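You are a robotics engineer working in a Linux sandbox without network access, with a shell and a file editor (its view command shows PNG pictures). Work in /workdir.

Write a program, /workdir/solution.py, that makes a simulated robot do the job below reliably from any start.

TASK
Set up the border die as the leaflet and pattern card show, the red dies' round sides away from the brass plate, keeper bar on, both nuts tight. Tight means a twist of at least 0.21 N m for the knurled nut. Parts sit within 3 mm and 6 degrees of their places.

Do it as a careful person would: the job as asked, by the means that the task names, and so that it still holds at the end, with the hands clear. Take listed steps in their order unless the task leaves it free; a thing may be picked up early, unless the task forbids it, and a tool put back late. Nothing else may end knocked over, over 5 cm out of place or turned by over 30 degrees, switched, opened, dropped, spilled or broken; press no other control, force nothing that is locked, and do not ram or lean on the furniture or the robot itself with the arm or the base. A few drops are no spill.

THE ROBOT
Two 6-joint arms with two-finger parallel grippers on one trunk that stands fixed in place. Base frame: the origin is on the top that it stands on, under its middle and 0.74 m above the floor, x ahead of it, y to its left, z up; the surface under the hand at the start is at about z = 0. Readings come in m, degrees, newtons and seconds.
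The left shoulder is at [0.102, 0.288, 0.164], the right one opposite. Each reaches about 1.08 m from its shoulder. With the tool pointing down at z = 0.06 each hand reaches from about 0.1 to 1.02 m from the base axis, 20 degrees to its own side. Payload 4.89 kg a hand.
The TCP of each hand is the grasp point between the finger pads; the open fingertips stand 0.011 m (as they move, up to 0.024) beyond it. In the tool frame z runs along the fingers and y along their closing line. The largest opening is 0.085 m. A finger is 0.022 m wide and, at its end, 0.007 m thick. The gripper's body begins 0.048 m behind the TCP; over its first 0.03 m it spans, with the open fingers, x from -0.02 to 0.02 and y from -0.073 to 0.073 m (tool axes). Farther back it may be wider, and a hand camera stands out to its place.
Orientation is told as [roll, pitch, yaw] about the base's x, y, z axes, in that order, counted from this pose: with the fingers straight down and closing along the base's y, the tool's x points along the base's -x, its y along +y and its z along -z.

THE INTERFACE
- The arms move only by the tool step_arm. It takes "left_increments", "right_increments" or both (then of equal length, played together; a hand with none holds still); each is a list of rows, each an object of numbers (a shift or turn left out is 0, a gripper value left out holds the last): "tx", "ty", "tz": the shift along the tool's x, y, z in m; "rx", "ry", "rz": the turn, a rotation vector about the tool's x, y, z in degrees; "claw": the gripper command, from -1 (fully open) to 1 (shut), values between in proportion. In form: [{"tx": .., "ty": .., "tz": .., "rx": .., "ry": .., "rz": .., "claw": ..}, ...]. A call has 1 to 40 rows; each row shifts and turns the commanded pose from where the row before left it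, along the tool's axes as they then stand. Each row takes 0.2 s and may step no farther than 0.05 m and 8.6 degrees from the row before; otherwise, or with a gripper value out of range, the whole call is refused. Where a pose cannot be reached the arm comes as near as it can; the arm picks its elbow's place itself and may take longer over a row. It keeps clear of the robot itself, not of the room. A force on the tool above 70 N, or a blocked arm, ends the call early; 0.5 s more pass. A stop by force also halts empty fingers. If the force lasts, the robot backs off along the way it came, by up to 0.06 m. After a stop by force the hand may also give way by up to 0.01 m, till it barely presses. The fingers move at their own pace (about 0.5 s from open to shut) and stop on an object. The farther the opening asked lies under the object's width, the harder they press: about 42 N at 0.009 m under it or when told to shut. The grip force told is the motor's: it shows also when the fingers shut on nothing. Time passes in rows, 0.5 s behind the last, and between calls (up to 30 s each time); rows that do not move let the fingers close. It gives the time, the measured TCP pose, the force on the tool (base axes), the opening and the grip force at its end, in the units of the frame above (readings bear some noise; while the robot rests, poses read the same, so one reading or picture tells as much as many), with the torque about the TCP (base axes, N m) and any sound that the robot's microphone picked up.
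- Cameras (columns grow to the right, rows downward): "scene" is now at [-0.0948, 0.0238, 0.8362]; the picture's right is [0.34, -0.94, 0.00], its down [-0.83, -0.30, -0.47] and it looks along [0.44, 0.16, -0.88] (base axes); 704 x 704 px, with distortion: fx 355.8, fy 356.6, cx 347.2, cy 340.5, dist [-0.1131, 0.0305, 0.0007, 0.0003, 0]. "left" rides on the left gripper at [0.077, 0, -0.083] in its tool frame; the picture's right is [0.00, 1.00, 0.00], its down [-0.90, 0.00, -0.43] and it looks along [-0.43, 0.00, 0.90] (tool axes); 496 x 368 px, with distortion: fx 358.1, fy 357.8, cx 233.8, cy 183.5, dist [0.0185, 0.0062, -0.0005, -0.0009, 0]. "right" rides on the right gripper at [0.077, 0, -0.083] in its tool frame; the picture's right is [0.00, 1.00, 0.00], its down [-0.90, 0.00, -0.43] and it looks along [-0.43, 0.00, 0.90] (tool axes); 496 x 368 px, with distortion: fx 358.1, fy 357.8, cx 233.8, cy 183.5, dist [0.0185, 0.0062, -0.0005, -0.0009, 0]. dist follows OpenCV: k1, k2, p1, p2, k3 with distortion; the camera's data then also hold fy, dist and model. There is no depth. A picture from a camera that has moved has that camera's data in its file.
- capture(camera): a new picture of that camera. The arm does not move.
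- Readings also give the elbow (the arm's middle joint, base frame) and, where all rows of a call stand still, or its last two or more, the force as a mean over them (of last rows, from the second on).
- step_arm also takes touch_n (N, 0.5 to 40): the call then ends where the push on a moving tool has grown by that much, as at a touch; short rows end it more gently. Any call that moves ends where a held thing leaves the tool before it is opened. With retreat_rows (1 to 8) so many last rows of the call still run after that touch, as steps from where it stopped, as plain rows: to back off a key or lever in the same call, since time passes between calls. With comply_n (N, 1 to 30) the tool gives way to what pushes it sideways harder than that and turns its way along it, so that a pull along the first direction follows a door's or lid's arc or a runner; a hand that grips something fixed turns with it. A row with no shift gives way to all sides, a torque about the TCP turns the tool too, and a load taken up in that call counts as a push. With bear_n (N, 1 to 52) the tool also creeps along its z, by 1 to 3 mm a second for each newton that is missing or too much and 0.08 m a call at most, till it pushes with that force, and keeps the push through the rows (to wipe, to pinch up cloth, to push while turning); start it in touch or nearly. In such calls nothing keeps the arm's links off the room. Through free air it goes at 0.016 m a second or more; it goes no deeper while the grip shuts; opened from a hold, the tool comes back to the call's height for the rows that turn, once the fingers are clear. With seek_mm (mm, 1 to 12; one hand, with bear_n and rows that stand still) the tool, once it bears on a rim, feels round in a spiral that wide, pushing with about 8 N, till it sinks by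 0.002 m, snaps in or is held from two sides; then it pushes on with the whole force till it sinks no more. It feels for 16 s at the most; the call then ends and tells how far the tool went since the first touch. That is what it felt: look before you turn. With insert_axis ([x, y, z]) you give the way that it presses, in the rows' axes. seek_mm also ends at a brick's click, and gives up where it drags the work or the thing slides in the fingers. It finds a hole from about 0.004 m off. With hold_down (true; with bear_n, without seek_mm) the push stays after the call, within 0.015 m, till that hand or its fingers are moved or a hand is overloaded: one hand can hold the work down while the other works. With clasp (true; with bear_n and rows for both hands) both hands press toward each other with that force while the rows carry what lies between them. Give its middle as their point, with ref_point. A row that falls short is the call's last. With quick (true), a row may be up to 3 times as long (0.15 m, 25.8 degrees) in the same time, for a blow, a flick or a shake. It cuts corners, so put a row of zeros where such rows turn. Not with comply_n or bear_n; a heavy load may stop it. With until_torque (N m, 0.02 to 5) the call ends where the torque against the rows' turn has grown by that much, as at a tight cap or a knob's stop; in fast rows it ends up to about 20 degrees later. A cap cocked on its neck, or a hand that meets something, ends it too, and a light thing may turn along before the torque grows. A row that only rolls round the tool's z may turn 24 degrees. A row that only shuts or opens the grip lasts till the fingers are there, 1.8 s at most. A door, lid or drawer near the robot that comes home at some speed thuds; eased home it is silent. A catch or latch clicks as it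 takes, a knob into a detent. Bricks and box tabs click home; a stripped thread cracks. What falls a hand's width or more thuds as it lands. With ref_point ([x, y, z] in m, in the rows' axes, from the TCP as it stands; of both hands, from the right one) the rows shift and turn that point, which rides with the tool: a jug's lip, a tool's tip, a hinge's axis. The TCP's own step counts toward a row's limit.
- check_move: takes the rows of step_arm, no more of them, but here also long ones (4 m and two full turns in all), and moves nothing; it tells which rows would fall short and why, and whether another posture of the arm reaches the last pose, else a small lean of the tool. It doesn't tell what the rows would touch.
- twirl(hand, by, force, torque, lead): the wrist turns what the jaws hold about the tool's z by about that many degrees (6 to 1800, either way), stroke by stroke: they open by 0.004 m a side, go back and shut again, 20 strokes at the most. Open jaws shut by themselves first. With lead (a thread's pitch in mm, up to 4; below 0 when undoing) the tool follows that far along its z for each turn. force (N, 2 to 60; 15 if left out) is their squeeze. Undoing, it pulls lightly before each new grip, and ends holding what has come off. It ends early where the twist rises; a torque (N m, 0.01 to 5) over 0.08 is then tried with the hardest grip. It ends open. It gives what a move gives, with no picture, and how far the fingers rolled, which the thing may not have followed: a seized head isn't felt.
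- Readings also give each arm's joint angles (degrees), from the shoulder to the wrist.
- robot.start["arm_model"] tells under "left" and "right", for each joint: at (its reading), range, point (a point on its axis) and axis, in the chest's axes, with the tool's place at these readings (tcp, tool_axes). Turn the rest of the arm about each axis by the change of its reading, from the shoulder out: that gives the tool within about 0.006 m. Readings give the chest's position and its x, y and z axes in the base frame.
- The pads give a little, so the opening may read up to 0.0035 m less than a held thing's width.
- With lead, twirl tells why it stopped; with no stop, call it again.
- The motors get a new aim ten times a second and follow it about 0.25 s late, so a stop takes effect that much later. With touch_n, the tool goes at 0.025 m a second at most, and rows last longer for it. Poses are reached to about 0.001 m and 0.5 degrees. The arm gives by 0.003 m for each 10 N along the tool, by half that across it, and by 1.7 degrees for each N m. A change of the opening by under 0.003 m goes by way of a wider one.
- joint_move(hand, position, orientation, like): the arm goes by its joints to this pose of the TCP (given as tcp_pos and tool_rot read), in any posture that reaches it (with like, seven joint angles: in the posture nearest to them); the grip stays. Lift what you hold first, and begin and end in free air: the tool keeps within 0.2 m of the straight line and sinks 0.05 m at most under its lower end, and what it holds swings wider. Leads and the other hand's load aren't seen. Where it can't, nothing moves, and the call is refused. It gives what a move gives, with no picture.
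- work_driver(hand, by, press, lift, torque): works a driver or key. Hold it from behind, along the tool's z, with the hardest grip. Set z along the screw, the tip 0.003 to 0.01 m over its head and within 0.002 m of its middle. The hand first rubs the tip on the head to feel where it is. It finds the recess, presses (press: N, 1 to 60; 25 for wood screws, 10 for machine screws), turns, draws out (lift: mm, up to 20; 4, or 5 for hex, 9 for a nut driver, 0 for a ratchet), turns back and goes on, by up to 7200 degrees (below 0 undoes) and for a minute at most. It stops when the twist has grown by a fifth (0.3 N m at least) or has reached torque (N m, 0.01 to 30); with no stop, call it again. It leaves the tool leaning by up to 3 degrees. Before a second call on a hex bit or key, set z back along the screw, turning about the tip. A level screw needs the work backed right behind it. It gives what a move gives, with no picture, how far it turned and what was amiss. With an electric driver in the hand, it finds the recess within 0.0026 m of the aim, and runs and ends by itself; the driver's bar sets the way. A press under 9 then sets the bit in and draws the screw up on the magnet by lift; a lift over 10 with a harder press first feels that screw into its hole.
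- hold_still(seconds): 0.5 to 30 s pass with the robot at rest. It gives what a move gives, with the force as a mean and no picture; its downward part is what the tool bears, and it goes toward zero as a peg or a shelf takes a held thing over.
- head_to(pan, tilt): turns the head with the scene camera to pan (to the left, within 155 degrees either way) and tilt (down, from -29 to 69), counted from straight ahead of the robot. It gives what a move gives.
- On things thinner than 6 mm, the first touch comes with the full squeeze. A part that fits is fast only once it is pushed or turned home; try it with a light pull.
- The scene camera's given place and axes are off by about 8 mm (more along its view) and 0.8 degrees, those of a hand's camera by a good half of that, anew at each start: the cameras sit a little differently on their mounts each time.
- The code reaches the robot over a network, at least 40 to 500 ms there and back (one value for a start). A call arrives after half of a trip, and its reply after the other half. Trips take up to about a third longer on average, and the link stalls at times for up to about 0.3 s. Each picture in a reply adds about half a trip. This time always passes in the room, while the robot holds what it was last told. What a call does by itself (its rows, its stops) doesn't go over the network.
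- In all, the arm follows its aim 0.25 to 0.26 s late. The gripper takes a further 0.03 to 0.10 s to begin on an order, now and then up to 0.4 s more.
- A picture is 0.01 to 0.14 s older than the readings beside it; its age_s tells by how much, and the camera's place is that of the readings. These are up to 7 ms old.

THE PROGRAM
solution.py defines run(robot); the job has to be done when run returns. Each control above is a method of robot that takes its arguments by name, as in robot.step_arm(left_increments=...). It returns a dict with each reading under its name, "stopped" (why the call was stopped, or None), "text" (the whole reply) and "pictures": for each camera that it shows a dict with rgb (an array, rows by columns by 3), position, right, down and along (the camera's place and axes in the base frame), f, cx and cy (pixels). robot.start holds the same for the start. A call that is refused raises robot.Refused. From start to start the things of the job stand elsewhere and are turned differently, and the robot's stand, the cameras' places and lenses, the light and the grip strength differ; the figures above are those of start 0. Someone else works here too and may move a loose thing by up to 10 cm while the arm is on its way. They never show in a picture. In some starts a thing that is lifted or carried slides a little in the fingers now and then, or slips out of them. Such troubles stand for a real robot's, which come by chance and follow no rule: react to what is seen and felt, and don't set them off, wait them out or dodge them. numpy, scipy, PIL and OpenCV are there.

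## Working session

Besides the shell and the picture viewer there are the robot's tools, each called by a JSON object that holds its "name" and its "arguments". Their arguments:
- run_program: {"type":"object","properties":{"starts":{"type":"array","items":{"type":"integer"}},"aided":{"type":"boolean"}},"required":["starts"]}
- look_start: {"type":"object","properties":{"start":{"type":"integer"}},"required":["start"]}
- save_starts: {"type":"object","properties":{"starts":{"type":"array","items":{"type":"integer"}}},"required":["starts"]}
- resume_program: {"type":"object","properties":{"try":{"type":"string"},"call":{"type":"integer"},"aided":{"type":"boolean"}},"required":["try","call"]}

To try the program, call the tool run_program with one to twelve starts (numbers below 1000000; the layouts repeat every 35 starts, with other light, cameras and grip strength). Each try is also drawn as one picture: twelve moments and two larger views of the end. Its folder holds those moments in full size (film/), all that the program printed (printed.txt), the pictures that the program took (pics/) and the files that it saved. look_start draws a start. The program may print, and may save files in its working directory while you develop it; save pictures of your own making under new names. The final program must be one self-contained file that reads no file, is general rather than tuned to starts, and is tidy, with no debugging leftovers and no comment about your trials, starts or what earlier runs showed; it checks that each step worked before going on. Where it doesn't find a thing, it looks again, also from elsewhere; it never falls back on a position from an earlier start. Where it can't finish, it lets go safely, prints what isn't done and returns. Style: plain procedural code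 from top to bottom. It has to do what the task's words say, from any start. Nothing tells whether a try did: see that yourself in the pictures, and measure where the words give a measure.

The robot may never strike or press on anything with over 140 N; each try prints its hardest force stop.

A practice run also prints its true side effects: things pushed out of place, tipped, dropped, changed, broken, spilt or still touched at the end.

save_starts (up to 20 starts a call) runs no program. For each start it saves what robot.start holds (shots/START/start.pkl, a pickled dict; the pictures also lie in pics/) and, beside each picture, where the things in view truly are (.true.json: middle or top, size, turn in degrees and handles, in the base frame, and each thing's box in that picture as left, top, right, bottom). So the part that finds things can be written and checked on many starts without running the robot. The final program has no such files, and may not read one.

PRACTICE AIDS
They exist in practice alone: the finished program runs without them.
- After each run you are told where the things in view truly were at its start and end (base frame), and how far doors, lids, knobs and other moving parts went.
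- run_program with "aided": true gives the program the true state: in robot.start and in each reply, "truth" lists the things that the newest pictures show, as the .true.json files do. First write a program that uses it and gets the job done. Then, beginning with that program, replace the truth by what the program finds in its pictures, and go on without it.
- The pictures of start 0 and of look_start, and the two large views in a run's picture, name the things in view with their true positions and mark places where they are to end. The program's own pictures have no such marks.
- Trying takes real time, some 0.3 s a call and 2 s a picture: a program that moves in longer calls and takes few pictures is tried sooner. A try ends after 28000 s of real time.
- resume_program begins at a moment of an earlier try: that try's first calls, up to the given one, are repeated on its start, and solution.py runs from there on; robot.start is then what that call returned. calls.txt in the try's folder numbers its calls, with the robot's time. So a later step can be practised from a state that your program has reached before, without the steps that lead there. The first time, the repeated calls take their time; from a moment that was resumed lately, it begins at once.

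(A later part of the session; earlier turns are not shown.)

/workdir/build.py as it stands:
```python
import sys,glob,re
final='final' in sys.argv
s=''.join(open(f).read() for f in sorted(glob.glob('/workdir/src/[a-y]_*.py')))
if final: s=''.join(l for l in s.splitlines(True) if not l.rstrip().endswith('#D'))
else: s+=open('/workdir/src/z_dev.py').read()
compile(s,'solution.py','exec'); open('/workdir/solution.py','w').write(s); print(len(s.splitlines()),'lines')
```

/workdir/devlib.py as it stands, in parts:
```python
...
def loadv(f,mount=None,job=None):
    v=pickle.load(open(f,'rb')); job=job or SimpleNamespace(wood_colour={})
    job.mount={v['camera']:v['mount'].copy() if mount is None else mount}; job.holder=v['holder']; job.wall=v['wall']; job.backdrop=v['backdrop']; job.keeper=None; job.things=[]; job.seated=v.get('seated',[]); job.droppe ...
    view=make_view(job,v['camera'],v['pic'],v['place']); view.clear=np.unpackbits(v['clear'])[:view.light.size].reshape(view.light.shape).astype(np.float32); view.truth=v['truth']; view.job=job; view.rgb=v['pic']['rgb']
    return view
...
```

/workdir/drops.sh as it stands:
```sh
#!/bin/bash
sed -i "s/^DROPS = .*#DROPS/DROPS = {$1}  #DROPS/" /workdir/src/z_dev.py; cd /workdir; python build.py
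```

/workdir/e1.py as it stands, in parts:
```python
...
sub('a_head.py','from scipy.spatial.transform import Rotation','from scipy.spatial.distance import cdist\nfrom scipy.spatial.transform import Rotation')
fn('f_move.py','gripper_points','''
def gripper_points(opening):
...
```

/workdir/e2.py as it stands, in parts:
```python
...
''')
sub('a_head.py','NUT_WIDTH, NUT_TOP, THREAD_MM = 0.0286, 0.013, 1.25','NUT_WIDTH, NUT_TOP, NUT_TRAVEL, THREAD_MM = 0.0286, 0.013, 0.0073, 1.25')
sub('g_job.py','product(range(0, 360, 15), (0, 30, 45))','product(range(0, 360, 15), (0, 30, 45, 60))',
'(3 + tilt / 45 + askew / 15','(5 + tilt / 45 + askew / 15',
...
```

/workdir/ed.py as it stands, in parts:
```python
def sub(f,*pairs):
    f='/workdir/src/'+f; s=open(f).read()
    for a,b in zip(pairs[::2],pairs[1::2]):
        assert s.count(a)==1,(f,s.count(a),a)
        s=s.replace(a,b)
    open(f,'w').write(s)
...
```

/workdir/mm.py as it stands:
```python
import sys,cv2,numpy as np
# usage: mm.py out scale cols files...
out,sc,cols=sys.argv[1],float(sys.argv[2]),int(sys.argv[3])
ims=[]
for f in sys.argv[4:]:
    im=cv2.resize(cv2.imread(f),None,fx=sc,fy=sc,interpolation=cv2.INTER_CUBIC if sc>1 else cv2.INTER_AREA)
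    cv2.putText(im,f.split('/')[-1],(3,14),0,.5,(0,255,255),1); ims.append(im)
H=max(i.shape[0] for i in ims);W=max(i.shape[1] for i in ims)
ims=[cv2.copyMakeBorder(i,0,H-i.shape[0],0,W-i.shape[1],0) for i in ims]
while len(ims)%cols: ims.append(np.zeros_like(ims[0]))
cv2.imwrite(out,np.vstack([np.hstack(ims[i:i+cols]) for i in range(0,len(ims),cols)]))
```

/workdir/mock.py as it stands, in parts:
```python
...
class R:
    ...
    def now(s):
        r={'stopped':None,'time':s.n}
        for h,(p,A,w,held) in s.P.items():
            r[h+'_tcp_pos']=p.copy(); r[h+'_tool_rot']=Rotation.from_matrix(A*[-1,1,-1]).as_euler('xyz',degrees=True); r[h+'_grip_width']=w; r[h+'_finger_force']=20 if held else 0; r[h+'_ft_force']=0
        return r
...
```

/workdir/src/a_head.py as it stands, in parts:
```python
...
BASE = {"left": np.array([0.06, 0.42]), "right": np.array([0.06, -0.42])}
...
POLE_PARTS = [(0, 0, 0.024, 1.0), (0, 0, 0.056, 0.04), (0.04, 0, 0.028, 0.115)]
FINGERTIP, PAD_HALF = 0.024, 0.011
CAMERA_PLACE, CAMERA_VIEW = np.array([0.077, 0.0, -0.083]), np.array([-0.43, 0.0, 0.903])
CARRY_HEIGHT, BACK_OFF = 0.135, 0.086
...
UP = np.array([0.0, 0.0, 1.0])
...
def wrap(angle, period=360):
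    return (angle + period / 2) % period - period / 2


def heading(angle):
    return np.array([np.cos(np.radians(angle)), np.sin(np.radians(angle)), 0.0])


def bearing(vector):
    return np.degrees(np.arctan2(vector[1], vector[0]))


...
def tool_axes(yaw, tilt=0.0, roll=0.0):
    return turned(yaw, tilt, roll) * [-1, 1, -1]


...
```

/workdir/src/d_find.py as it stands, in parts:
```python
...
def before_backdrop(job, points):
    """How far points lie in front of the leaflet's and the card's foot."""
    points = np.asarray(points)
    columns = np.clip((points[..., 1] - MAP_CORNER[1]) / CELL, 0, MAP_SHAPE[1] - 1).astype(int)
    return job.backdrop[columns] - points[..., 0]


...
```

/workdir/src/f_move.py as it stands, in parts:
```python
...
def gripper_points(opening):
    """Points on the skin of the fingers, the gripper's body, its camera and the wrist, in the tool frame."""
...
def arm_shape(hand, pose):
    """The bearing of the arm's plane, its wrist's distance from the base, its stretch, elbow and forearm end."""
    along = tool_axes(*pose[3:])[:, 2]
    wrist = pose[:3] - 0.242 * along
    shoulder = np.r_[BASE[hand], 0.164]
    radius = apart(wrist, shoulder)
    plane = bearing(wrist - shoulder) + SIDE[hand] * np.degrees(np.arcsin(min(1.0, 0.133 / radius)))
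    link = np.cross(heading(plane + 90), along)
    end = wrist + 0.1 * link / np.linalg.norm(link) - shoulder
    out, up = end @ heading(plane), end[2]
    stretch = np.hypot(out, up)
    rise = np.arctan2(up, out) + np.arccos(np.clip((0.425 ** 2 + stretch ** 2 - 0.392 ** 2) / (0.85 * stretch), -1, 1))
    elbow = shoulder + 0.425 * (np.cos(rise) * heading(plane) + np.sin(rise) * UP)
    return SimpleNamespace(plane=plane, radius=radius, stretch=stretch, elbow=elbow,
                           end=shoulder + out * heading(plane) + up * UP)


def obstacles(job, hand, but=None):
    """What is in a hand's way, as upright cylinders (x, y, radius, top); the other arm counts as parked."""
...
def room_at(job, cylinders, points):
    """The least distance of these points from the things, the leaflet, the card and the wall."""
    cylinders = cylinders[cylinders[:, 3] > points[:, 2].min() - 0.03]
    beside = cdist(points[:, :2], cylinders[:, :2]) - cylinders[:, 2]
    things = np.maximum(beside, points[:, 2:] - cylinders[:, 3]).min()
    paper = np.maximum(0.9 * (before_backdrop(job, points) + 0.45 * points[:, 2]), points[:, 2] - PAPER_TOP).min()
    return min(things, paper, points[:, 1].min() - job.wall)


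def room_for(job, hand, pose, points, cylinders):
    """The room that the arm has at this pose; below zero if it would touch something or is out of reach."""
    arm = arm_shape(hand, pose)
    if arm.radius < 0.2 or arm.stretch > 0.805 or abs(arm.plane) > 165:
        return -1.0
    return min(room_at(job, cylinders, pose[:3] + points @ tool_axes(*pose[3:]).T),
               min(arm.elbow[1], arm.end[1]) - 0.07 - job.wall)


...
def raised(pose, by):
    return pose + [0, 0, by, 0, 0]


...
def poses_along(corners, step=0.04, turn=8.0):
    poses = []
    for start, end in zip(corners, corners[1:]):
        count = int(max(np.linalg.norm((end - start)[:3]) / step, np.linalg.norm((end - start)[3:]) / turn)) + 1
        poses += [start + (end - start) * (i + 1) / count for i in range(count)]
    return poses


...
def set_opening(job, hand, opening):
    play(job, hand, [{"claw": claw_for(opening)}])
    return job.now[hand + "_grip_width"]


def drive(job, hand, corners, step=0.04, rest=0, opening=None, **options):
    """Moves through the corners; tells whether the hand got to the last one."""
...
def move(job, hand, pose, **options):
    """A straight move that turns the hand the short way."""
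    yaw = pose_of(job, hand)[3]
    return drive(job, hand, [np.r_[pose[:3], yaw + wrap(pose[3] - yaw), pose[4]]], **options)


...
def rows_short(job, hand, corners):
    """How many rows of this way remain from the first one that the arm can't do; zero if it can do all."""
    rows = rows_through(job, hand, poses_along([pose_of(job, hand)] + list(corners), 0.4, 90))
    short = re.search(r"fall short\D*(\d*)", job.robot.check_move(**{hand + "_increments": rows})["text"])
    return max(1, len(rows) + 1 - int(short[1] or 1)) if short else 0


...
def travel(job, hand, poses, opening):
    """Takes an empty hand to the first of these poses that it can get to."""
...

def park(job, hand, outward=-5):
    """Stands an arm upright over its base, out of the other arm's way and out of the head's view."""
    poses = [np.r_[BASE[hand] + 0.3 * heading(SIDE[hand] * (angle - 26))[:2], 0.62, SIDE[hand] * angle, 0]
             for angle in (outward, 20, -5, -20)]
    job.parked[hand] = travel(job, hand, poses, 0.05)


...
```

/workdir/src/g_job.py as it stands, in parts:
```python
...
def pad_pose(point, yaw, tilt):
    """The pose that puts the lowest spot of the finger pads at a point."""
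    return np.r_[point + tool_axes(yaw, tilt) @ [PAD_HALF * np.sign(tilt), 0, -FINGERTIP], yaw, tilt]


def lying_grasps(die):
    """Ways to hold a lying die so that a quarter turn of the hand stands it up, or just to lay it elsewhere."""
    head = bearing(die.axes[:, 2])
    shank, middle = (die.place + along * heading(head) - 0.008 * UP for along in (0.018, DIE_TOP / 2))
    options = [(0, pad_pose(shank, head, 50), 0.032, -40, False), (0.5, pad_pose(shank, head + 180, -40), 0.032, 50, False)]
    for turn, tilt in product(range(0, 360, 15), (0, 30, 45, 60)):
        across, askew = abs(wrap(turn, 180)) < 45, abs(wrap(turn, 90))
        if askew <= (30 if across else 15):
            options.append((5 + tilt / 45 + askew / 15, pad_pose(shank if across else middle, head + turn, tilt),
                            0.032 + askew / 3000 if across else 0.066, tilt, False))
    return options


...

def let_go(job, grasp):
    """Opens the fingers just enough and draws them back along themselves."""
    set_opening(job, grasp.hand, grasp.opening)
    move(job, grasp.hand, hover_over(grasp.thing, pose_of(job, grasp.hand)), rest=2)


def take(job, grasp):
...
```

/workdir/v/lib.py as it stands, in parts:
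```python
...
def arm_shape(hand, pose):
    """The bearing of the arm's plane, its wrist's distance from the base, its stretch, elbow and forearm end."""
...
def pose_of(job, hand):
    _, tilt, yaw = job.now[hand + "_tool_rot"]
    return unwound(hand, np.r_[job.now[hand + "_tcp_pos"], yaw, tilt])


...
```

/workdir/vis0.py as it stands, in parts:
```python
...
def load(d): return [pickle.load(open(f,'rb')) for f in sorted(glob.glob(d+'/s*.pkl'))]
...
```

```bash
cd /workdir && cat devlib.py; grep -n "DROP\|recover\|measured\|astray\|==\|search" runs/024_start12/dev.txt | sed -n 1,200p | tail -60 | cut -c1-150; ls runs/024_start12/d*.jpg | tr '\n' ' ' | sed 's#runs/024_start12/##g'
```

```text
import pickle,glob
import solution as S
from solution import *
def loadv(f,mount=None,job=None):
    v=pickle.load(open(f,'rb')); job=job or SimpleNamespace(wood_colour={})
    job.mount={v['camera']:v['mount'].copy() if mount is None else mount}; job.holder=v['holder']; job.wall=v['wall']; job.backdrop=v['backdrop']; job.keeper=None; job.things=[]; job.seated=v.get('seated',[]); job.dropped=v.get('dropped',set()); job.now=v['now']
    view=make_view(job,v['camera'],v['pic'],v['place']); view.clear=np.unpackbits(v['clear'])[:view.light.size].reshape(view.light.shape).astype(np.float32); view.truth=v['truth']; view.job=job; view.rgb=v['pic']['rgb']
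    return view
KIND={'red':'red','blu':'blue','gre':'green','yel':'yellow','whi':'white','knu':'nut','kee':'keeper'}
117:   measured yellow [0.1154 0.2945 0.    ] 43.0 up 1.0 q 0.67
123:   measured yellow [0.1843 0.2503 0.0098] 7.1 up 0.0 q 0.5
128:   measured yellow [0.1789 0.2492 0.0099] 7.4 up 0.0 q 0.53
135:   measured yellow [0.3406 0.2999 0.    ] 37.3 up 1.0 q 0.76
139:   measured yellow [ 0.3406  0.2997 -0.    ] 35.9 up 1.0 q 0.71
148:== red die for pocket 3 505.7
152:   measured red [0.3846 0.0494 0.    ] 28.7 up 1.0 q 0.71
157:   measured red [0.3848 0.0492 0.    ] 29.1 up 1.0 q 0.72
161:  DROP die [  0.006  -0.035   0.    -21.365   0.   ] [([0.398, -0.016, 0.015], -19.0, 111)]
162:  recover None 0.0001
165:   measured red [ 0.419  -0.0324  0.0099] 158.6 up 0.0 q 0.49
171:   measured red [ 0.4185 -0.032   0.0099] 159.1 up 0.0 q 0.44
180:   measured red [0.4413 0.0565 0.0098] 108.4 up 0.0 q 0.59
186:   measured red [0.441  0.0571 0.0099] 108.3 up 0.0 q 0.77
194:   measured red [0.3998 0.1995 0.    ] -125.4 up 1.0 q 0.64
198:  DROP die [ 0.013 -0.03   0.    22.125  0.   ] []
199:  recover None 0.0001
202:   measured red [0.4869 0.0559 0.0098] -62.6 up 0.0 q 0.73
206:   measured red [0.4868 0.0564 0.0099] -63.0 up 0.0 q 0.52
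212:   measured red [0.2437 0.3893 0.0001] -108.9 up 1.0 q 0.71
217:   measured red [0.2436 0.3895 0.    ] -109.2 up 1.0 q 0.69
227:== red die for pocket 7 711.7
231:   measured red [ 0.0962 -0.0772  0.    ] -34.7 up 1.0 q 0.66
236:   measured red [ 0.0964 -0.0773  0.    ] -35.2 up 1.0 q 0.56
246:== red die for pocket 1 751.0
250:   measured red [ 0.3277 -0.4815  0.    ] 68.4 up 1.0 q 0.55
255:   measured red [ 0.3278 -0.4813  0.    ] 67.0 up 1.0 q 0.75
265:== red die for pocket 9 794.4
266:search red
267:   astray [0.5051 0.0242 0.012 ] 121 1.81 gap 0.0
269:search red
270:   astray [0.5052 0.0243 0.013 ] 121 1.84 gap 0.0004
272:search red
273:   astray [0.5051 0.0241 0.0135] 122 1.81 gap 0.0002
275:search red
276:   astray [0.5052 0.024  0.012 ] 120 1.83 gap 0.0007
278:search red
279:   astray [0.5052 0.0242 0.012 ] 121 1.81 gap 0.0005
281:search red
282:   astray [0.5052 0.0241 0.0115] 121 1.83 gap 0.0007
284:search red
285:   astray [0.5051 0.0242 0.013 ] 119 1.83 gap 0.0007
287:search red
288:   astray [0.5049 0.0239 0.0125] 121 1.82 gap 0.0007
290:search red
291:   astray [0.505  0.0241 0.0125] 120 1.82 gap 0.0006
293:search red
294:   astray [0.5048 0.0239 0.0125] 121 1.84 gap 0.0006
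296:search red
297:   astray [0.5049 0.0243 0.013 ] 121 1.84 gap 0.0004
299:search red
300:   astray [0.5046 0.0244 0.013 ] 121 1.85 gap 0.0004
302:search red
303:   astray [0.5045 0.0241 0.013 ] 121 1.85 gap 0.0007
305:search red
306:   astray [0.5045 0.0243 0.013 ] 121 1.85 gap 0.0009
308:search red
309:   astray [0.5045 0.0242 0.0115] 121 1.85 gap 0.0005
311:search red
312:   astray [0.5044 0.0243 0.012 ] 121 1.81 gap 0.0004
d048.jpg d053.jpg d056.jpg d070.jpg d084.jpg d087.jpg d104.jpg d1041.jpg d1122.jpg d116.jpg d119.jpg d1204.jpg d1284.jpg d1365.jpg d144.jpg d1447.jpg d1528.jpg d1608.jpg d1688.jpg d174.jpg d1768.jpg d177.jpg d1849.jpg d194.jpg d205.jpg d208.jpg d221.jpg d233.jpg d236.jpg d244.jpg d247.jpg d270.jpg d273.jpg d286.jpg d291.jpg d294.jpg d321.jpg d324.jpg d339.jpg d351.jpg d354.jpg d375.jpg d378.jpg d381.jpg d403.jpg d406.jpg d425.jpg d428.jpg d450.jpg d453.jpg d456.jpg d463.jpg d468.jpg d471.jpg d486.jpg d498.jpg d501.jpg d518.jpg d528.jpg d531.jpg d548.jpg d639.jpg d718.jpg d797.jpg d877.jpg d959.jpg 
```

```bash
cd /workdir && sed -n 198,211p runs/024_start12/dev.txt | cut -c1-150; python mm.py v/a.jpg 0.6 2 runs/024_start12/d468.jpg runs/024_start12/d471.jpg; python - <<'E'
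from devlib import *
v=loadv('runs/024_start12/v471.pkl'); j=v.job
ys=np.arange(-0.12,0.2,0.02)
print([(round(y,2),round(before_backdrop(j,[0,y]),3)) for y in ys])
E
```

```text
  DROP die [ 0.013 -0.03   0.    22.125  0.   ] []
  recover None 0.0001
  plan red left [ 0.492  0.017  0.051 45.     0.   ] 0.39 True True
   stand/lie [(-7.0, 0.14, 0.45), (31.2, 0.73, 0.83)]
   measured red [0.4869 0.0559 0.0098] -62.6 up 0.0 q 0.73
   vs truth #453 [-0.3 -0.5 -0.2] yaw 178.4 tilt 90
  plan red left [  0.488   0.054   0.023 120.823  60.   ] 9.04 False True
   stand/lie [(-0.2, 0.33, 0.41), (18.0, 0.52, 0.57)]
   measured red [0.4868 0.0564 0.0099] -63.0 up 0.0 q 0.52
   vs truth #456 [-0.5 -0.1 -0.1] yaw 178.0 tilt 90
  plan red left [  0.488   0.054   0.023 120.449  60.   ] 8.79 False True
  plan red right [ 0.243  0.39   0.051 15.     0.   ] 2.51 True True
   stand/lie [(30.0, 0.74, 0.77), (-2.2, 0.23, 0.64)]
   arc [ 1.34  0.25 -0.29  0.2 ]
[(-0.12, 0.508), (-0.1, 0.512), (-0.08, 0.512), (-0.06, 0.512), (-0.04, 0.516), (-0.02, 0.516), (0.0, 0.52), (0.02, 0.52), (0.04, 0.52), (0.06, 0.524), (0.08, 0.524), (0.1, 0.528), (0.12, 0.528), (0.14, 0.528), (0.16, 0.532), (0.18, 0.532)]
```

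View /workdir/v/a.jpg

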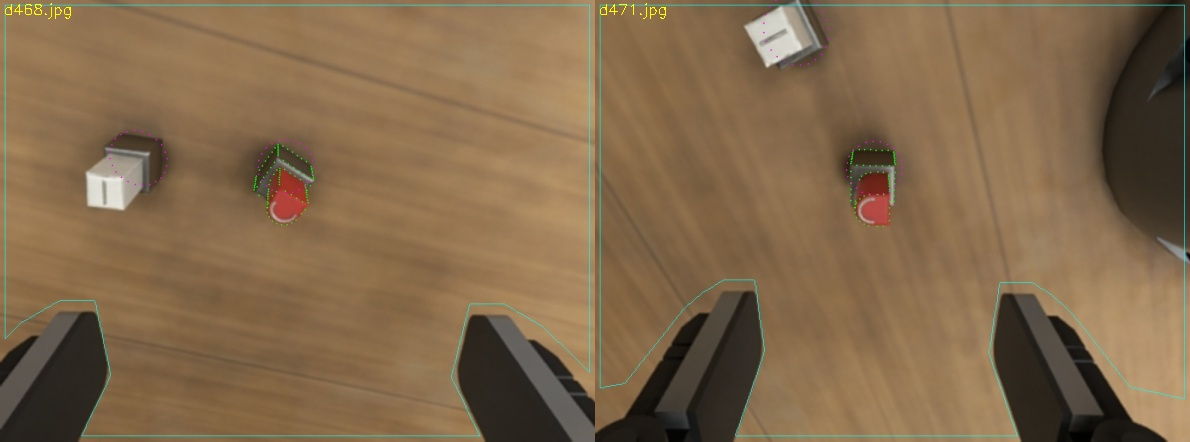

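```bash
cd /workdir && awk '$1>=452 && $1<=466' runs/024_start12/log.txt | cut -c1-260; python mm.py v/a.jpg 0.6 3 runs/024_start12/d453.jpg runs/024_start12/d456.jpg runs/024_start12/d463.jpg
```

```text
452 step_arm left t=649.5 [0.4917, 0.0174, 0.1365] [0.3, -0.2, 45.2] F[1.0, 0.2, 0.5] M[0.02, -0.01, -0.02] w=0.0851 g=0.0 {'left_increments': 11} None | 
455 step_arm left t=654.8 [0.4492, 0.1185, 0.0665] [0.5, 59.9, 121.0] F[-0.1, -0.2, -0.5] M[0.04, -0.02, -0.01] w=0.0601 g=0.0 {'left_increments': 17} None | 
458 step_arm left t=657.1 [0.4493, 0.1185, 0.0663] [0.5, 59.9, 121.0] F[-0.1, -0.7, -1.1] M[-0.01, -0.01, 0.02] w=0.0319 g=0.0 {'left_increments': 1} None | 
459 step_arm left t=659.8 [0.4652, 0.1054, 0.0671] [-0.3, 60.1, 120.8] F[-0.3, -0.5, -1.1] M[0.01, 0.03, 0.0] w=0.0319 g=0.0 {'left_increments': 6, 'touch_n': 10} stopped in row 4 (left hand): the arm was blocked (forearm on something outside); the commanded p
460 step_arm left t=660.8 [0.4651, 0.1053, 0.067] [-0.3, 60.1, 120.8] F[0.9, 0.7, 0.8] M[0.0, -0.02, -0.03] w=0.0319 g=0.0 {'left_increments': 1} None | rdest press of base, trunk or arm so far: 95 N
461 step_arm left t=662.2 [0.431, 0.1622, 0.1056] [0.3, 60.3, 121.0] F[-0.1, 1.0, -0.5] M[-0.04, -0.03, -0.05] w=0.0325 g=0.1 {'left_increments': 5} None | rdest press of base, trunk or arm so far: 95 N
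462 step_arm left t=663.5 [0.431, 0.1622, 0.1055] [0.4, 60.1, 121.0] F[0.1, 0.5, 0.3] M[-0.02, 0.05, -0.01] w=0.085 g=0.1 {'left_increments': 1} None | rdest press of base, trunk or arm so far: 95 N
465 step_arm left t=670.0 [0.3158, 0.2661, 0.6196] [-0.1, -0.3, -4.9] F[-0.6, -0.3, 0.2] M[-0.01, 0.03, 0.0] w=0.0503 g=0.0 {'left_increments': 21} None | rdest press of base, trunk or arm so far: 95 N
```

View /workdir/v/a.jpg

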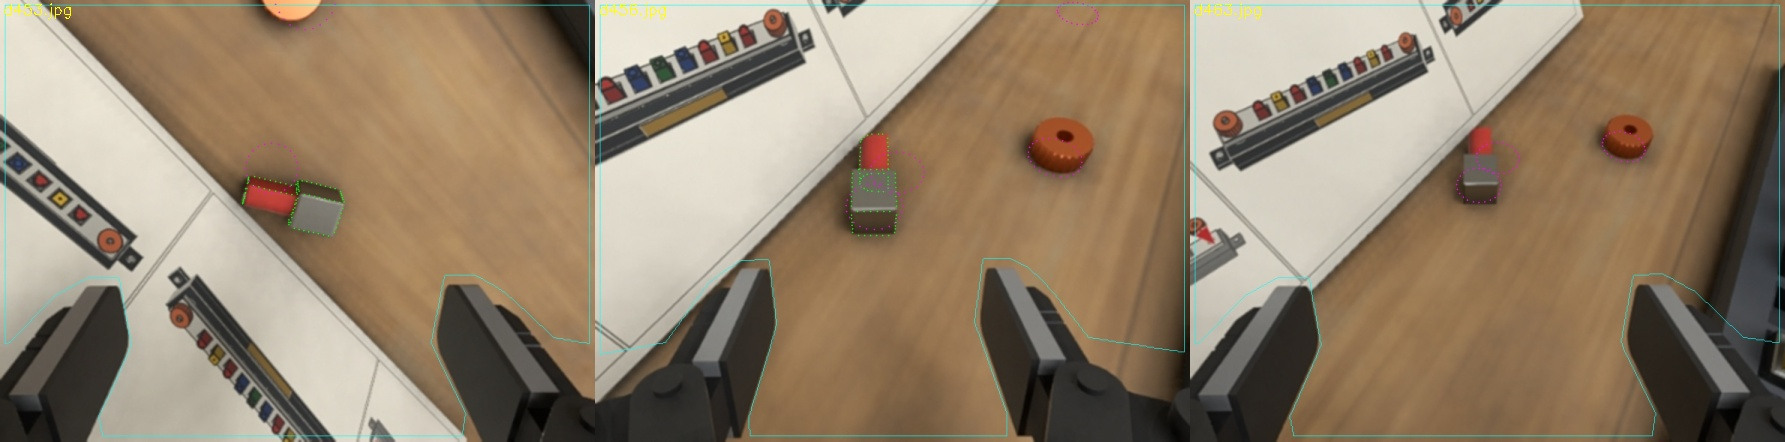

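```bash
cd /workdir && awk '$1==459' runs/024_start12/log.txt; grep -l "press of base" runs/*/log.txt; grep -c "blocked" runs/*/log.txt | grep -v ":0"; python - <<'E'
from devlib import *
import json
v=loadv('runs/024_start12/v456.pkl'); j=v.job
print(j.now['left_joint angles'], j.now['left_elbow'])
pose=pose_of(j,'left'); a=arm_shape('left',pose); print(pose,a)
v2=loadv('runs/024_start12/v048.pkl')
for t in v2.truth: print(t['name'],t['centre'],t.get('size'))
E
ls runs/024_start12 | grep -v "^[dv][0-9]"; ls shots/12 shots/0
```

```text
459 step_arm left t=659.8 [0.4652, 0.1054, 0.0671] [-0.3, 60.1, 120.8] F[-0.3, -0.5, -1.1] M[0.01, 0.03, 0.0] w=0.0319 g=0.0 {'left_increments': 6, 'touch_n': 10} stopped in row 4 (left hand): the arm was blocked (forearm on something outside); the commanded pose is now the measured one | rdest press of base, trunk or arm so far: 95 N
runs/024_start12/log.txt
runs/024_start12/log.txt:2
[-2.6, 34.3, 0.0, 151.6, 224.7, 40.0, 136.7] [0.2975, 0.4239, 0.5129]
[  0.4492   0.1185   0.0665 121.      59.9   ] namespace(plane=2.252044974564736, radius=0.30669411873155017, stretch=0.20336578753756698, elbow=array([0.30126767, 0.42948806, 0.51374975]), end=array([0.2592417 , 0.42783535, 0.12401255]))
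red scale die [0.243, 0.39, 0.025] [0.02, 0.02, 0.05]
yellow dot die [0.402, -0.09, 0.025] [0.02, 0.02, 0.05]
red scale die [0.385, 0.049, 0.025] [0.02, 0.02, 0.05]
blue ring die [0.442, 0.364, 0.025] [0.02, 0.02, 0.05]
green star die [0.346, 0.316, 0.025] [0.02, 0.02, 0.05]
blue ring die [0.423, -0.327, 0.025] [0.02, 0.02, 0.05]
red scale die [0.328, -0.481, 0.025] [0.02, 0.02, 0.05]
red scale die [0.096, -0.077, 0.025] [0.02, 0.02, 0.05]
keeper bar [0.218, -0.031, 0.005] [0.336, 0.034, 0.01]
knurled nut [0.428, -0.038, 0.007] [0.03, 0.03, 0.013]
knurled nut [0.232, -0.287, 0.007] [0.03, 0.03, 0.013]
white line die [0.255, 0.32, 0.025] [0.02, 0.02, 0.05]
die leaflet [0.62, 0.044, 0.133] [0.42, 0.193, 0.265]
white line die [0.32, -0.32, 0.025] [0.02, 0.02, 0.05]
calls.txt
dev.txt
film
film.png
log.txt
pics
printed.txt
solution.py
shots/0:
pics
start.pkl

shots/12:
pics
start.pkl
```

```bash
cd /workdir && python - <<'E'
from devlib import *
s=pickle.load(open('shots/12/start.pkl','rb'))
m=s['arm_model']['left']; print(m)
def fk(m,q):
    js=m['joints'] if isinstance(m,dict) and 'joints' in m else m
    pts=[np.array(j['point']) for j in js]; ax=[np.array(j['axis']) for j in js]; tcp=np.array(m['tcp'])
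    for i,j in enumerate(js):
        R=Rotation.from_rotvec(ax[i]*np.radians(q[i]-j['at'])).as_matrix(); p=pts[i].copy()
        for k in range(i+1,len(js)): pts[k]=p+R@(pts[k]-p); ax[k]=R@ax[k]
        tcp=p+R@(tcp-p)
    return np.array(pts)+[0,0,.1642],np.array(ax),tcp+[0,0,.1642]
v=loadv('runs/024_start12/v456.pkl')
p,a,t=fk(m,v.job.now['left_joint angles']); print(p.round(3),a.round(2),t.round(3))
E
sed -n 455,460p runs/024_start12/calls.txt | cut -c1-200; cat runs/024_start12/printed.txt | head
```

```text
{'at': [-14.16, 5.89, 0.0, 91.48, 97.36, 90.0, -14.16], 'range': [[-170.0, 170.0], [-95.0, 112.0], [0.0, 0.0], [2.0, 164.0], [-66.0, 273.0], [-170.0, 170.0], [-175.0, 175.0]], 'point': [[0.06, 0.42, 0.0], [0.0938, 0.2862, 0.0], [0.0938, 0.2862, 0.0], [0.104, 0.4239, 0.4228], [0.481, 0.519, 0.3725], [0.512, 0.3959, 0.3725], [0.609, 0.4203, 0.2725]], 'axis': [[0.0, 0.0, -1.0], [-0.2447, 0.9696, 0.0], [0.0, 0.0, 0.0], [-0.2447, 0.9696, 0.0], [0.2447, -0.9696, 0.0], [0.9696, 0.2447, -0.0002], [0.0002, 0.0001, 1.0]], 'slides': [False, False, False, False, False, False, False], 'tcp': [0.609, 0.4203, 0.1304], 'tool_axes': [[-1.0, 0.0, 0.0002], [0.0, 1.0, -0.0001], [-0.0002, -0.0001, -1.0]]}
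455 654.8 s step_arm
456 655.0 s capture
457 655.9 s check_move
458 657.1 s step_arm
459 659.8 s step_arm
460 660.8 s step_arm
calls 1851 cpu 233 ['Stopped, as the red die for pocket 9 could not be put in. Not done: red die for pocket 9, ']Traceback (most recent call last):
  File "<stdin>", line 13, in <module>
  File "<stdin>", line 6, in fk
TypeError: string indices must be integers, not 'str'
```

```bash
cd /workdir && cat > fk.py <<'E'
from devlib import *
def fk(m,q):
    pts=[np.array(p) for p in m['point']]; ax=[np.array(a) for a in m['axis']]; tcp=np.array(m['tcp'])
    for i in range(7):
        R=Rotation.from_rotvec(ax[i]*np.radians(q[i]-m['at'][i])).as_matrix(); p=pts[i].copy()
        for k in range(i+1,7): pts[k]=p+R@(pts[k]-p); ax[k]=R@ax[k]
        tcp=p+R@(tcp-p)
    return np.array(pts)+[0,0,.1642],np.array(ax),tcp+[0,0,.1642]
E
python - <<'E'
from fk import *
s=pickle.load(open('shots/12/start.pkl','rb'))
m=s['arm_model']['left']
v=loadv('runs/024_start12/v456.pkl')
p,a,t=fk(m,v.job.now['left_joint angles']); print(p.round(3),a.round(2),t.round(3))
E
ls runs/024_start12/film; python mm.py v/a.jpg 1 2 runs/024_start12/d048.jpg
```

```text
[[0.06  0.42  0.164]
 [0.066 0.282 0.164]
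 [0.066 0.282 0.164]
 [0.3   0.424 0.515]
 [0.259 0.422 0.125]
 [0.265 0.295 0.125]
 [0.387 0.224 0.138]] [[ 0.    0.   -1.  ]
 [-0.05  1.    0.  ]
 [ 0.    0.    0.  ]
 [-0.05  1.    0.  ]
 [ 0.05 -1.   -0.  ]
 [ 0.78  0.04  0.63]
 [-0.44  0.75  0.5 ]] [0.449 0.118 0.067]
00_0s.png
01_117s.png
02_423s.png
03_749s.png
04_1081s.png
05_1351s.png
06_1570s.png
07_1770s.png
08_2003s.png
09_2121s.png
10_2444s.png
11_2553s.png
```

```bash
cd /workdir && ./drops.sh "" && python build.py final && cat >> solution.py <<'E'


def run(robot):
    print(robot.start["text"][:900])
    robot.head_to(pan=55, tilt=60)
    r = robot.capture(camera="scene")
    cv2.imwrite("probe_scene.png", r["pictures"]["scene"]["rgb"][:, :, ::-1])
    print([(t["name"], t["centre"], t["tilt"]) for t in r["truth"]])
E
```

```text
1539 lines
1401 lines
```

{"name": "resume_program", "arguments": {"try": "024_start12", "call": 459, "aided": true}}

```text
start 12: the program ran to its end; ended at 662 s after 2 calls; force stops 0; side effects: none; picture: runs/025_start12/film.png
truly, at the start (base frame, m): yellow dot die middle [0.402, -0.09, 0.025], turned 13.0 degrees; red scale die middle [0.385, 0.049, 0.025], turned 29.0 degrees; blue ring die middle [0.442, 0.364, 0.025], turned -104.0 degrees; green star die middle [0.346, 0.316, 0.025], turned -34.0 degrees; blue ring die middle [0.423, -0.327, 0.025], turned -149.0 degrees; red scale die middle [0.328, -0.481, 0.025], turned 67.0 degrees; red scale die middle [0.096, -0.077, 0.025], turned -34.0 degrees; keeper bar middle [0.218, -0.031, 0.005], turned -92.0 degrees; knurled nut middle [0.428, -0.038, 0.007], turned 3.0 degrees; knurled nut middle [0.232, -0.287, 0.007], turned -36.0 degrees; die leaflet middle [0.62, 0.044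, 0.133], turned -95.0 degrees; pattern card middle [0.541, -0.402, 0.05], turned -76.0 degrees; white line die middle [0.32, -0.32, 0.025], turned -96.0 degrees
truly, at the end (base frame, m): yellow dot die middle [0.325, 0.081, 0.035], turned 1.0 degrees; red scale die middle [0.5, 0.035, 0.01], turned 119.0 degrees; blue ring die middle [0.325, -0.027, 0.035], turned 180.0 degrees; green star die middle [0.325, 0.0, 0.035], turned -90.0 degrees; blue ring die middle [0.325, 0.027, 0.035], turned -90.0 degrees; red scale die middle [0.328, -0.481, 0.025], turned 67.0 degrees; yellow dot die middle [0.325, -0.081, 0.035], turned 90.0 degrees; red scale die middle [0.096, -0.077, 0.025], turned -34.0 degrees; keeper bar middle [0.218, -0.031, 0.005], turned -92.0 degrees; knurled nut middle [0.429, -0.038, 0.007], turned 3.0 degrees; knurled nut middle [0.232, -0.287, 0.007], turned -36.0 degrees; die leaflet middle [0.621, 0.044, 0.133], turned -95.0 degrees
time: 659.8
left_tcp_pos: [0.4651, 0.1053, 0.0669]
left_tool_rot: [-0.3, 60.1, 120.8]
left_ft_force: [0.4, -0.4, 0.4]
left_moment: [-0.01, 0.0, 0.01]
left_grip_width: 0.0321
left_finger_force: 0.1
left_joint angles: [0.2, 35.1, 0.0, 148.0, 225.3, 42.2, 140.6]
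left_elbow: [0.3053, 0.4153, 0.5139]
right_tcp_pos: [0.3194, -0.2648, 0.6178]
right_tool_rot: [-0.1, 0.1, 5.3]
right_ft_force: [-0.1, 0.8, 0.0]
right_moment: [0.03, 0.0, 0.02]
right_grip_width: 0.0505
right_finger_force: 0.1
right_joint angles: [4.6, -13.6, 0.0, 57.4, 43.7, 90.1, -0.7]
right_elbow: [-0.0407, -0.4213, 0.5774]
left joints allow a turn about the tool's z of: [310.0, -30.0]
the left forearm leant on something, up to 98 N
chest position: [-0.0, 0.0001, 0.164]
chest axes: [[1.0, 0.0, 0.0], [0.0, 1.0, 0.0], [0.0, 0.0, 1.0]]
head pan, tilt: [0.0, 65.1]
hardest press of base, trunk or arm so far: 95 N
stops so far: 1
stopped
[('yellow dot die', [0.325, 0.081, 0.035], 0), ('red scale die', [0.5, 0.035, 0.01], 90), ('blue ring die', [0.325, -0.027, 0.035], 0), ('green star die', [0.325, 0.0, 0.035], 0), ('blue ring die', [0.325, 0.027, 0.035], 0), ('red scale die', [0.328, -0.481, 0.025], 0), ('yellow dot die', [0.325, -0.081, 0.035], 0), ('red scale die', [0.096, -0.077, 0.025], 0), ('keeper bar', [0.218, -0.031, 0.005], 0), ('knurled nut', [0.429, -0.038, 0.007], 0), ('knurled nut', [0.232, -0.287, 0.007], 0), ('die leaflet', [0.621, 0.044, 0.133], 0)]
```

```bash
cd /workdir && ls runs/025_start12 && grep -l "leant" runs/*/log.txt; grep -h -o "joints allow[^|]*" runs/024_start12/log.txt | head -2
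```

```text
calls.txt
film
film.png
pics
printed.txt
probe_scene.png
solution.py
```

View /workdir/runs/025_start12/probe_scene.png

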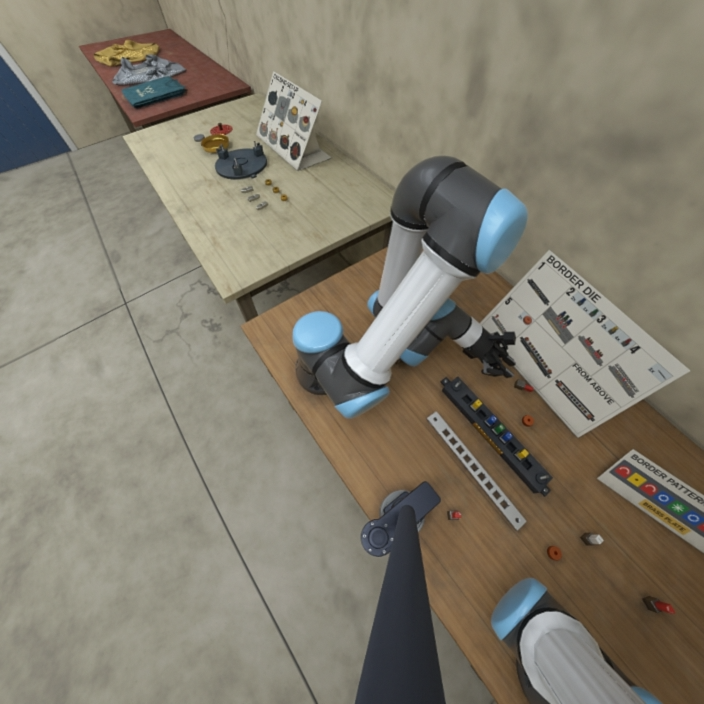

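```bash
cd /workdir && cat ed.py && python - <<'E'
from ed import *
sub('f_move.py',
'''    """The bearing of the arm's plane, its wrist's distance from the base, its stretch, elbow and forearm end."""''',
'''    """The bearing of the arm's plane, its wrist's distance from the base, its stretch, and where its joints are."""''',
'''    return SimpleNamespace(plane=plane, radius=radius, stretch=stretch, elbow=elbow,
                           end=shoulder + out * heading(plane) + up * UP)''',
'''    return SimpleNamespace(plane=plane, radius=radius, stretch=stretch, elbow=elbow,
                           wrist=np.linspace(shoulder + out * heading(plane) + up * UP, shoulder + end, 4))''',
'''    things = np.maximum(beside, points[:, 2:] - cylinders[:, 3]).min()''',
'''    things = np.maximum(beside, points[:, 2:] - cylinders[:, 3]).min(initial=1)''',
'''    return min(room_at(job, cylinders, pose[:3] + points @ tool_axes(*pose[3:]).T),
               min(arm.elbow[1], arm.end[1]) - 0.07 - job.wall)''',
'''    under_wrist, on_table = arm.wrist - WRIST_RADIUS * UP, cylinders[cylinders[:, 3] < 0.15]
    return min(room_at(job, cylinders, pose[:3] + points @ tool_axes(*pose[3:]).T),
               room_at(job, on_table + [0, 0, 0.07, 0], under_wrist), under_wrist[0, 2],
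               min(arm.elbow[1], arm.wrist[0, 1]) - 0.07 - job.wall)''',
'''    job.parked[hand] = travel(job, hand, poses, 0.05)
''',
'''    job.parked[hand] = travel(job, hand, poses, 0.05) or (unfold(job, hand) and travel(job, hand, poses, 0.05))
''',
'''def park(job, hand''','''def unfold(job, hand):
    """Frees an arm that is folded so close to the robot that it can't lift its hand straight up."""
    pose, cylinders = pose_of(job, hand), obstacles(job, hand)
    points, outward = gripper_points(job.now[hand + "_grip_width"]), bearing(pose[:2] - BASE[hand])
    needed = min(0.004, room_for(job, hand, pose, points, cylinders) - 0.002)
    for reach, rise, turn in product((0.02, 0.05, 0.1), (0.06, 0.02), (0, 45, -45, 90, -90, 180)):
        aside = pose + np.r_[reach * heading(outward + turn) + rise * UP, 0, 0]
        way = [aside, raised(aside, 0.1)]
        if (all(room_for(job, hand, each, points, cylinders) > needed for each in poses_along([pose] + way, 0.01))
                and not rows_short(job, hand, way)):
            return drive(job, hand, way)
    return False


def park(job, hand''')
sub('a_head.py','FINGERTIP, PAD_HALF = 0.024, 0.011','FINGERTIP, PAD_HALF, WRIST_RADIUS = 0.024, 0.011, 0.088')
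sub('g_job.py',
'''    let_go(job, grasp)
    job.focus = target[0]
''','''    set_opening(job, grasp.hand, grasp.opening)
    move(job, grasp.hand, raised(pose_of(job, grasp.hand), BACK_OFF))
    job.focus = target[0]
''',
'''    for turn, tilt in product(range(0, 360, 15), (0, 30, 45, 60)):
        across, askew = abs(wrap(turn, 180)) < 45, abs(wrap(turn, 90))
        if askew <= (30 if across else 15):
            options.append((5 + tilt / 45 + askew / 15, pad_pose(shank if across else middle, head + turn, tilt),
                            0.032 + askew / 3000 if across else 0.066, tilt, False))
''','''    for turn, tilt, shift in product(range(0, 360, 15), (0, 30, 45, 60), (0, 0.009, -0.009)):
        across, askew = abs(wrap(turn, 180)) < 45, abs(wrap(turn, 90))
        point = shank + shift * heading(head) if across else middle + shift * heading(head + 90)
        if askew <= (30 if across else 15):
            options.append((5 + tilt / 45 + askew / 15 + 100 * abs(shift), pad_pose(point, head + turn, tilt),
                            0.032 + askew / 3000 if across else 0.066, tilt, False))
''')
E
python build.py; cat mock.py | head -90
```

```text
def sub(f,*pairs):
    f='/workdir/src/'+f; s=open(f).read()
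    for a,b in zip(pairs[::2],pairs[1::2]):
        assert s.count(a)==1,(f,s.count(a),a)
        s=s.replace(a,b)
    open(f,'w').write(s)
def fn(f,name,new):
    import re
    f='/workdir/src/'+f; s=open(f).read()
    m=re.search(r'^def '+name+r'\(.*?(?=^\S(?<![ )\]])|\Z)',s[:],re.S|re.M) if False else None
    a=s.index('def '+name+'('); m=re.search(r'\n\n\n(?=\S)|\n*\Z',s[a:]); b=a+m.start()
    s=s[:a]+new.strip('\n')+s[b:] if new else s[:a]+s[a+m.end():]
    open(f,'w').write(s)
1557 lines
"""kinematic mock: tests the planner only"""
import sys,json,io,contextlib,time,re
from devlib import *
cv2.setNumThreads(1)
def layout(s):
    T={}
    src=[json.load(open(f)) for f in glob.glob(f'shots/{s}/pics/*.true.json')]+[pickle.load(open(f,'rb'))['truth'] for f in sorted(glob.glob(f'runs/0[1-9][0-9]_start{s}/v*.pkl'))[:13]]
    for L in src:
        if isinstance(L,dict): L=L.get('things',L.get('truth'))
        for t in L or []: T[t['name'],round(t['centre'][0],2),round(t['centre'][1],2)]=t
    st=pickle.load(open(f'shots/{s}/start.pkl','rb')); job=SimpleNamespace(wood_colour={},mount={c:np.zeros(6) for c in('scene','left','right')})
    p=st['pictures']['scene']; v=make_view(job,'scene',p,p['position']); h=find_holder(v); note_wall(job,v)
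    if h is None: return None
    h=measure_bar(v,h,0)
    return list(T.values()),h.place,job.wall
class R:
    Refused=KeyError
    def __init__(s,things): s.T=things; s.P={h:[np.array([.33,SIDE[h]*.28,.62]),tool_axes(-5*SIDE[h]),.05,None] for h in HANDS}; s.n=0
    def now(s):
        r={'stopped':None,'time':s.n}
        for h,(p,A,w,held) in s.P.items():
            r[h+'_tcp_pos']=p.copy(); r[h+'_tool_rot']=Rotation.from_matrix(A*[-1,1,-1]).as_euler('xyz',degrees=True); r[h+'_grip_width']=w; r[h+'_finger_force']=20 if held else 0; r[h+'_ft_force']=0
        return r
    def check_move(s,**k): return {'text':''}
    def step_arm(s,**k):
        h='left' if 'left_increments' in k else 'right'; P=s.P[h]; s.n+=1
        for row in k[h+'_increments']:
            P[0]=P[0]+P[1]@[row.get(a,0) for a in('tx','ty','tz')]; P[1]=P[1]@Rotation.from_rotvec([row.get(a,0) for a in('rx','ry','rz')],degrees=True).as_matrix()
            if P[3]: t,o,A=P[3]; t.place=P[0]+P[1]@o; t.axes=P[1]@A
            if 'claw' in row:
                P[2]=(1-row['claw'])/2*.085
                if P[3]: P[3][0].place[2]=.00985 if P[3][0].axes[2,2]<.5 else max(0,P[3][0].place[2])*(P[3][0].place[2]>.005)
                P[3]=None
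                if row['claw']==1:
                    t=min(s.T,key=lambda t:apart(t.place,P[0])); P[3]=(t,(t.place-P[0])@P[1],P[1].T@t.axes); P[2]={'keeper':.034,'nut':.028}.get(t.kind,.014)
        return s.now()
def trial(a):
    s,seed,lying=a; rng=np.random.default_rng(seed or s); T,hp,wall=LAY[s]
    hp=np.array([.325,hp[1],0]) if s in(14,21) else hp
    holder=new_thing('holder',hp*[1,1,0],turned(-90),True); y=MAP_CORNER[1]+CELL*np.arange(MAP_SHAPE[1]); back=np.full(len(y),.76)
    for t in T:
        if 'leaf' in t['name'] or 'card' in t['name']:
            ax=turned(t['yaw']); L=t['size'][0]/2
            for u in np.linspace(-L,L,200):
                p=t['centre']+ax@[u,-t['size'][1]/2,0]; i=abs(y-p[1])<.02; back[i]=np.minimum(back[i],p[0])
    things=[new_thing(KIND[t['name'][:3]],np.array(t['centre'])*[1,1,0],turned(t['yaw']),True) for t in T if t['name'][:3] in KIND]
    job=SimpleNamespace(done=[],seated=[],dropped=set(),failures=[],bad_views=[],holder=holder,holder_by_hand={},wall=wall,backdrop=back,parked=dict.fromkeys(HANDS,True),keeper=None,things=[])
    kp=[t for t in things if t.kind=='keeper']
    if not kp: return None
    def ok(p,me):
        return (not over_bar(holder,p,.43,.095) and not over_bar(kp[0],p,.37,.07) and before_backdrop(job,p)>.04 and p[1]>wall+.06 and p[1]<.6 and p[0]>-.05 and apart(p,POLE)>.085 and min(apart(p,BASE[h]) for h in HANDS)>.11 and all(apart(p,t.place)>.04 for t in things if t is not me))
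    for kind,n in dict(red=4,yellow=2,blue=2,green=1,nut=2).items():
        while sum(t.kind==kind for t in things)<n:
            p=np.r_[rng.uniform(0,.5),rng.uniform(-.55,.55),0]
            if ok(p,None): things.append(new_thing(kind,p,turned(rng.uniform(0,360)),True))
    if seed:
        for t in things:
            if t.kind in('keeper','white'): continue
            for _ in range(20):
                p=t.place+rng.uniform(0,.1)*heading(rng.uniform(0,360))
                if ok(p,t): t.place=p; t.axes=turned(rng.uniform(0,360)); break
            if lying and t.kind!='nut' and rng.random()<.3:
                a=rng.uniform(0,360)
                if not any(over_bar(holder,t.place+u*heading(a),.42,.078) or over_bar(kp[0],t.place+u*heading(a),.36,.056) for u in(-.025,.025)): t.place=t.place-.025*heading(a)+.00985*UP; t.axes=turned(a,90)
    rob=R(things); job.robot=rob; job.now=rob.now()
    def loose(): return [t for t in things if t.place[2]<.0099 and not any(P[3] and P[3][0] is t for P in rob.P.values()) and not over_bar(holder,t.place,.34,.05)]
    def note(job,view=None):
        job.things=[new_thing(t.kind,(t.place+.038*t.axes[:,2])*[1,1,0]) for t in loose() if t.kind!='keeper']
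    def meas(job,view,thing):
        c=[t for t in loose() if t.kind==thing.kind]
        if not c: return None
        t=min(c,key=lambda t:apart(t.place+.03*t.axes[:,2],thing.place)); return new_thing(t.kind,t.place,t.axes if t.kind!='nut' else None,True)
    def seat(job,grasp,place,yaw): S.lower(job,grasp,place,yaw,.02,8); return True
    def shows(job,grasp,place): S.let_go(job,grasp); return True
    S.look=lambda *a:None; S.note_things=S.note_parts=note; S.measure=meas; S.dev_view=lambda *a:0; S.check_hold=lambda *a:True; S.shows_seated=shows; S.search=lambda *a:0; S.approach_astray=S.approach; S.carry=S._carry
    note(job); job.keeper=new_thing('keeper',kp[0].place,kp[0].axes)
    steps=[(f"{PATTERN[i]} {i+1}",PATTERN[i],((i-4)*PITCH,0,POCKET_FLOOR),seat) for i in POCKET_ORDER]+[("keeper bar","keeper",(0,0,BOSS_TOP),seat)]+[(f"nut {n}","nut",(x,0,.044),seat) for n,x in((1,-STUD_X),(2,STUD_X))]
    o=io.StringIO(); err=''
    with contextlib.redirect_stdout(o):
        try:
            for st in steps: S.fit_part(job,*st)
        except RuntimeError as e: err=str(e)+' '+str([(t.place[:2].round(3).tolist(),round(yaw_of(t)),round(t.axes[2,2])) for t in loose() if t.kind==st[1]])
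    return s,seed,err,o.getvalue()
import os
if os.path.exists('lay.pkl'): LAY=pickle.load(open('lay.pkl','rb'))
else: LAY={s:l for s in range(35) if (l:=layout(s))}; pickle.dump(LAY,open('lay.pkl','wb'))
if __name__=='__main__':
    if sys.argv[1]=='one': print(*trial((int(sys.argv[2]),int(sys.argv[3]),len(sys.argv)>4)),sep='\n'); sys.exit()
    from multiprocessing import Pool
    with Pool(2) as p: Rr=[r for r in p.map(trial,[(s,seed and seed*100+s,len(sys.argv)>2) for seed in map(int,sys.argv[1].split(',')) for s in LAY],1) if r]
```

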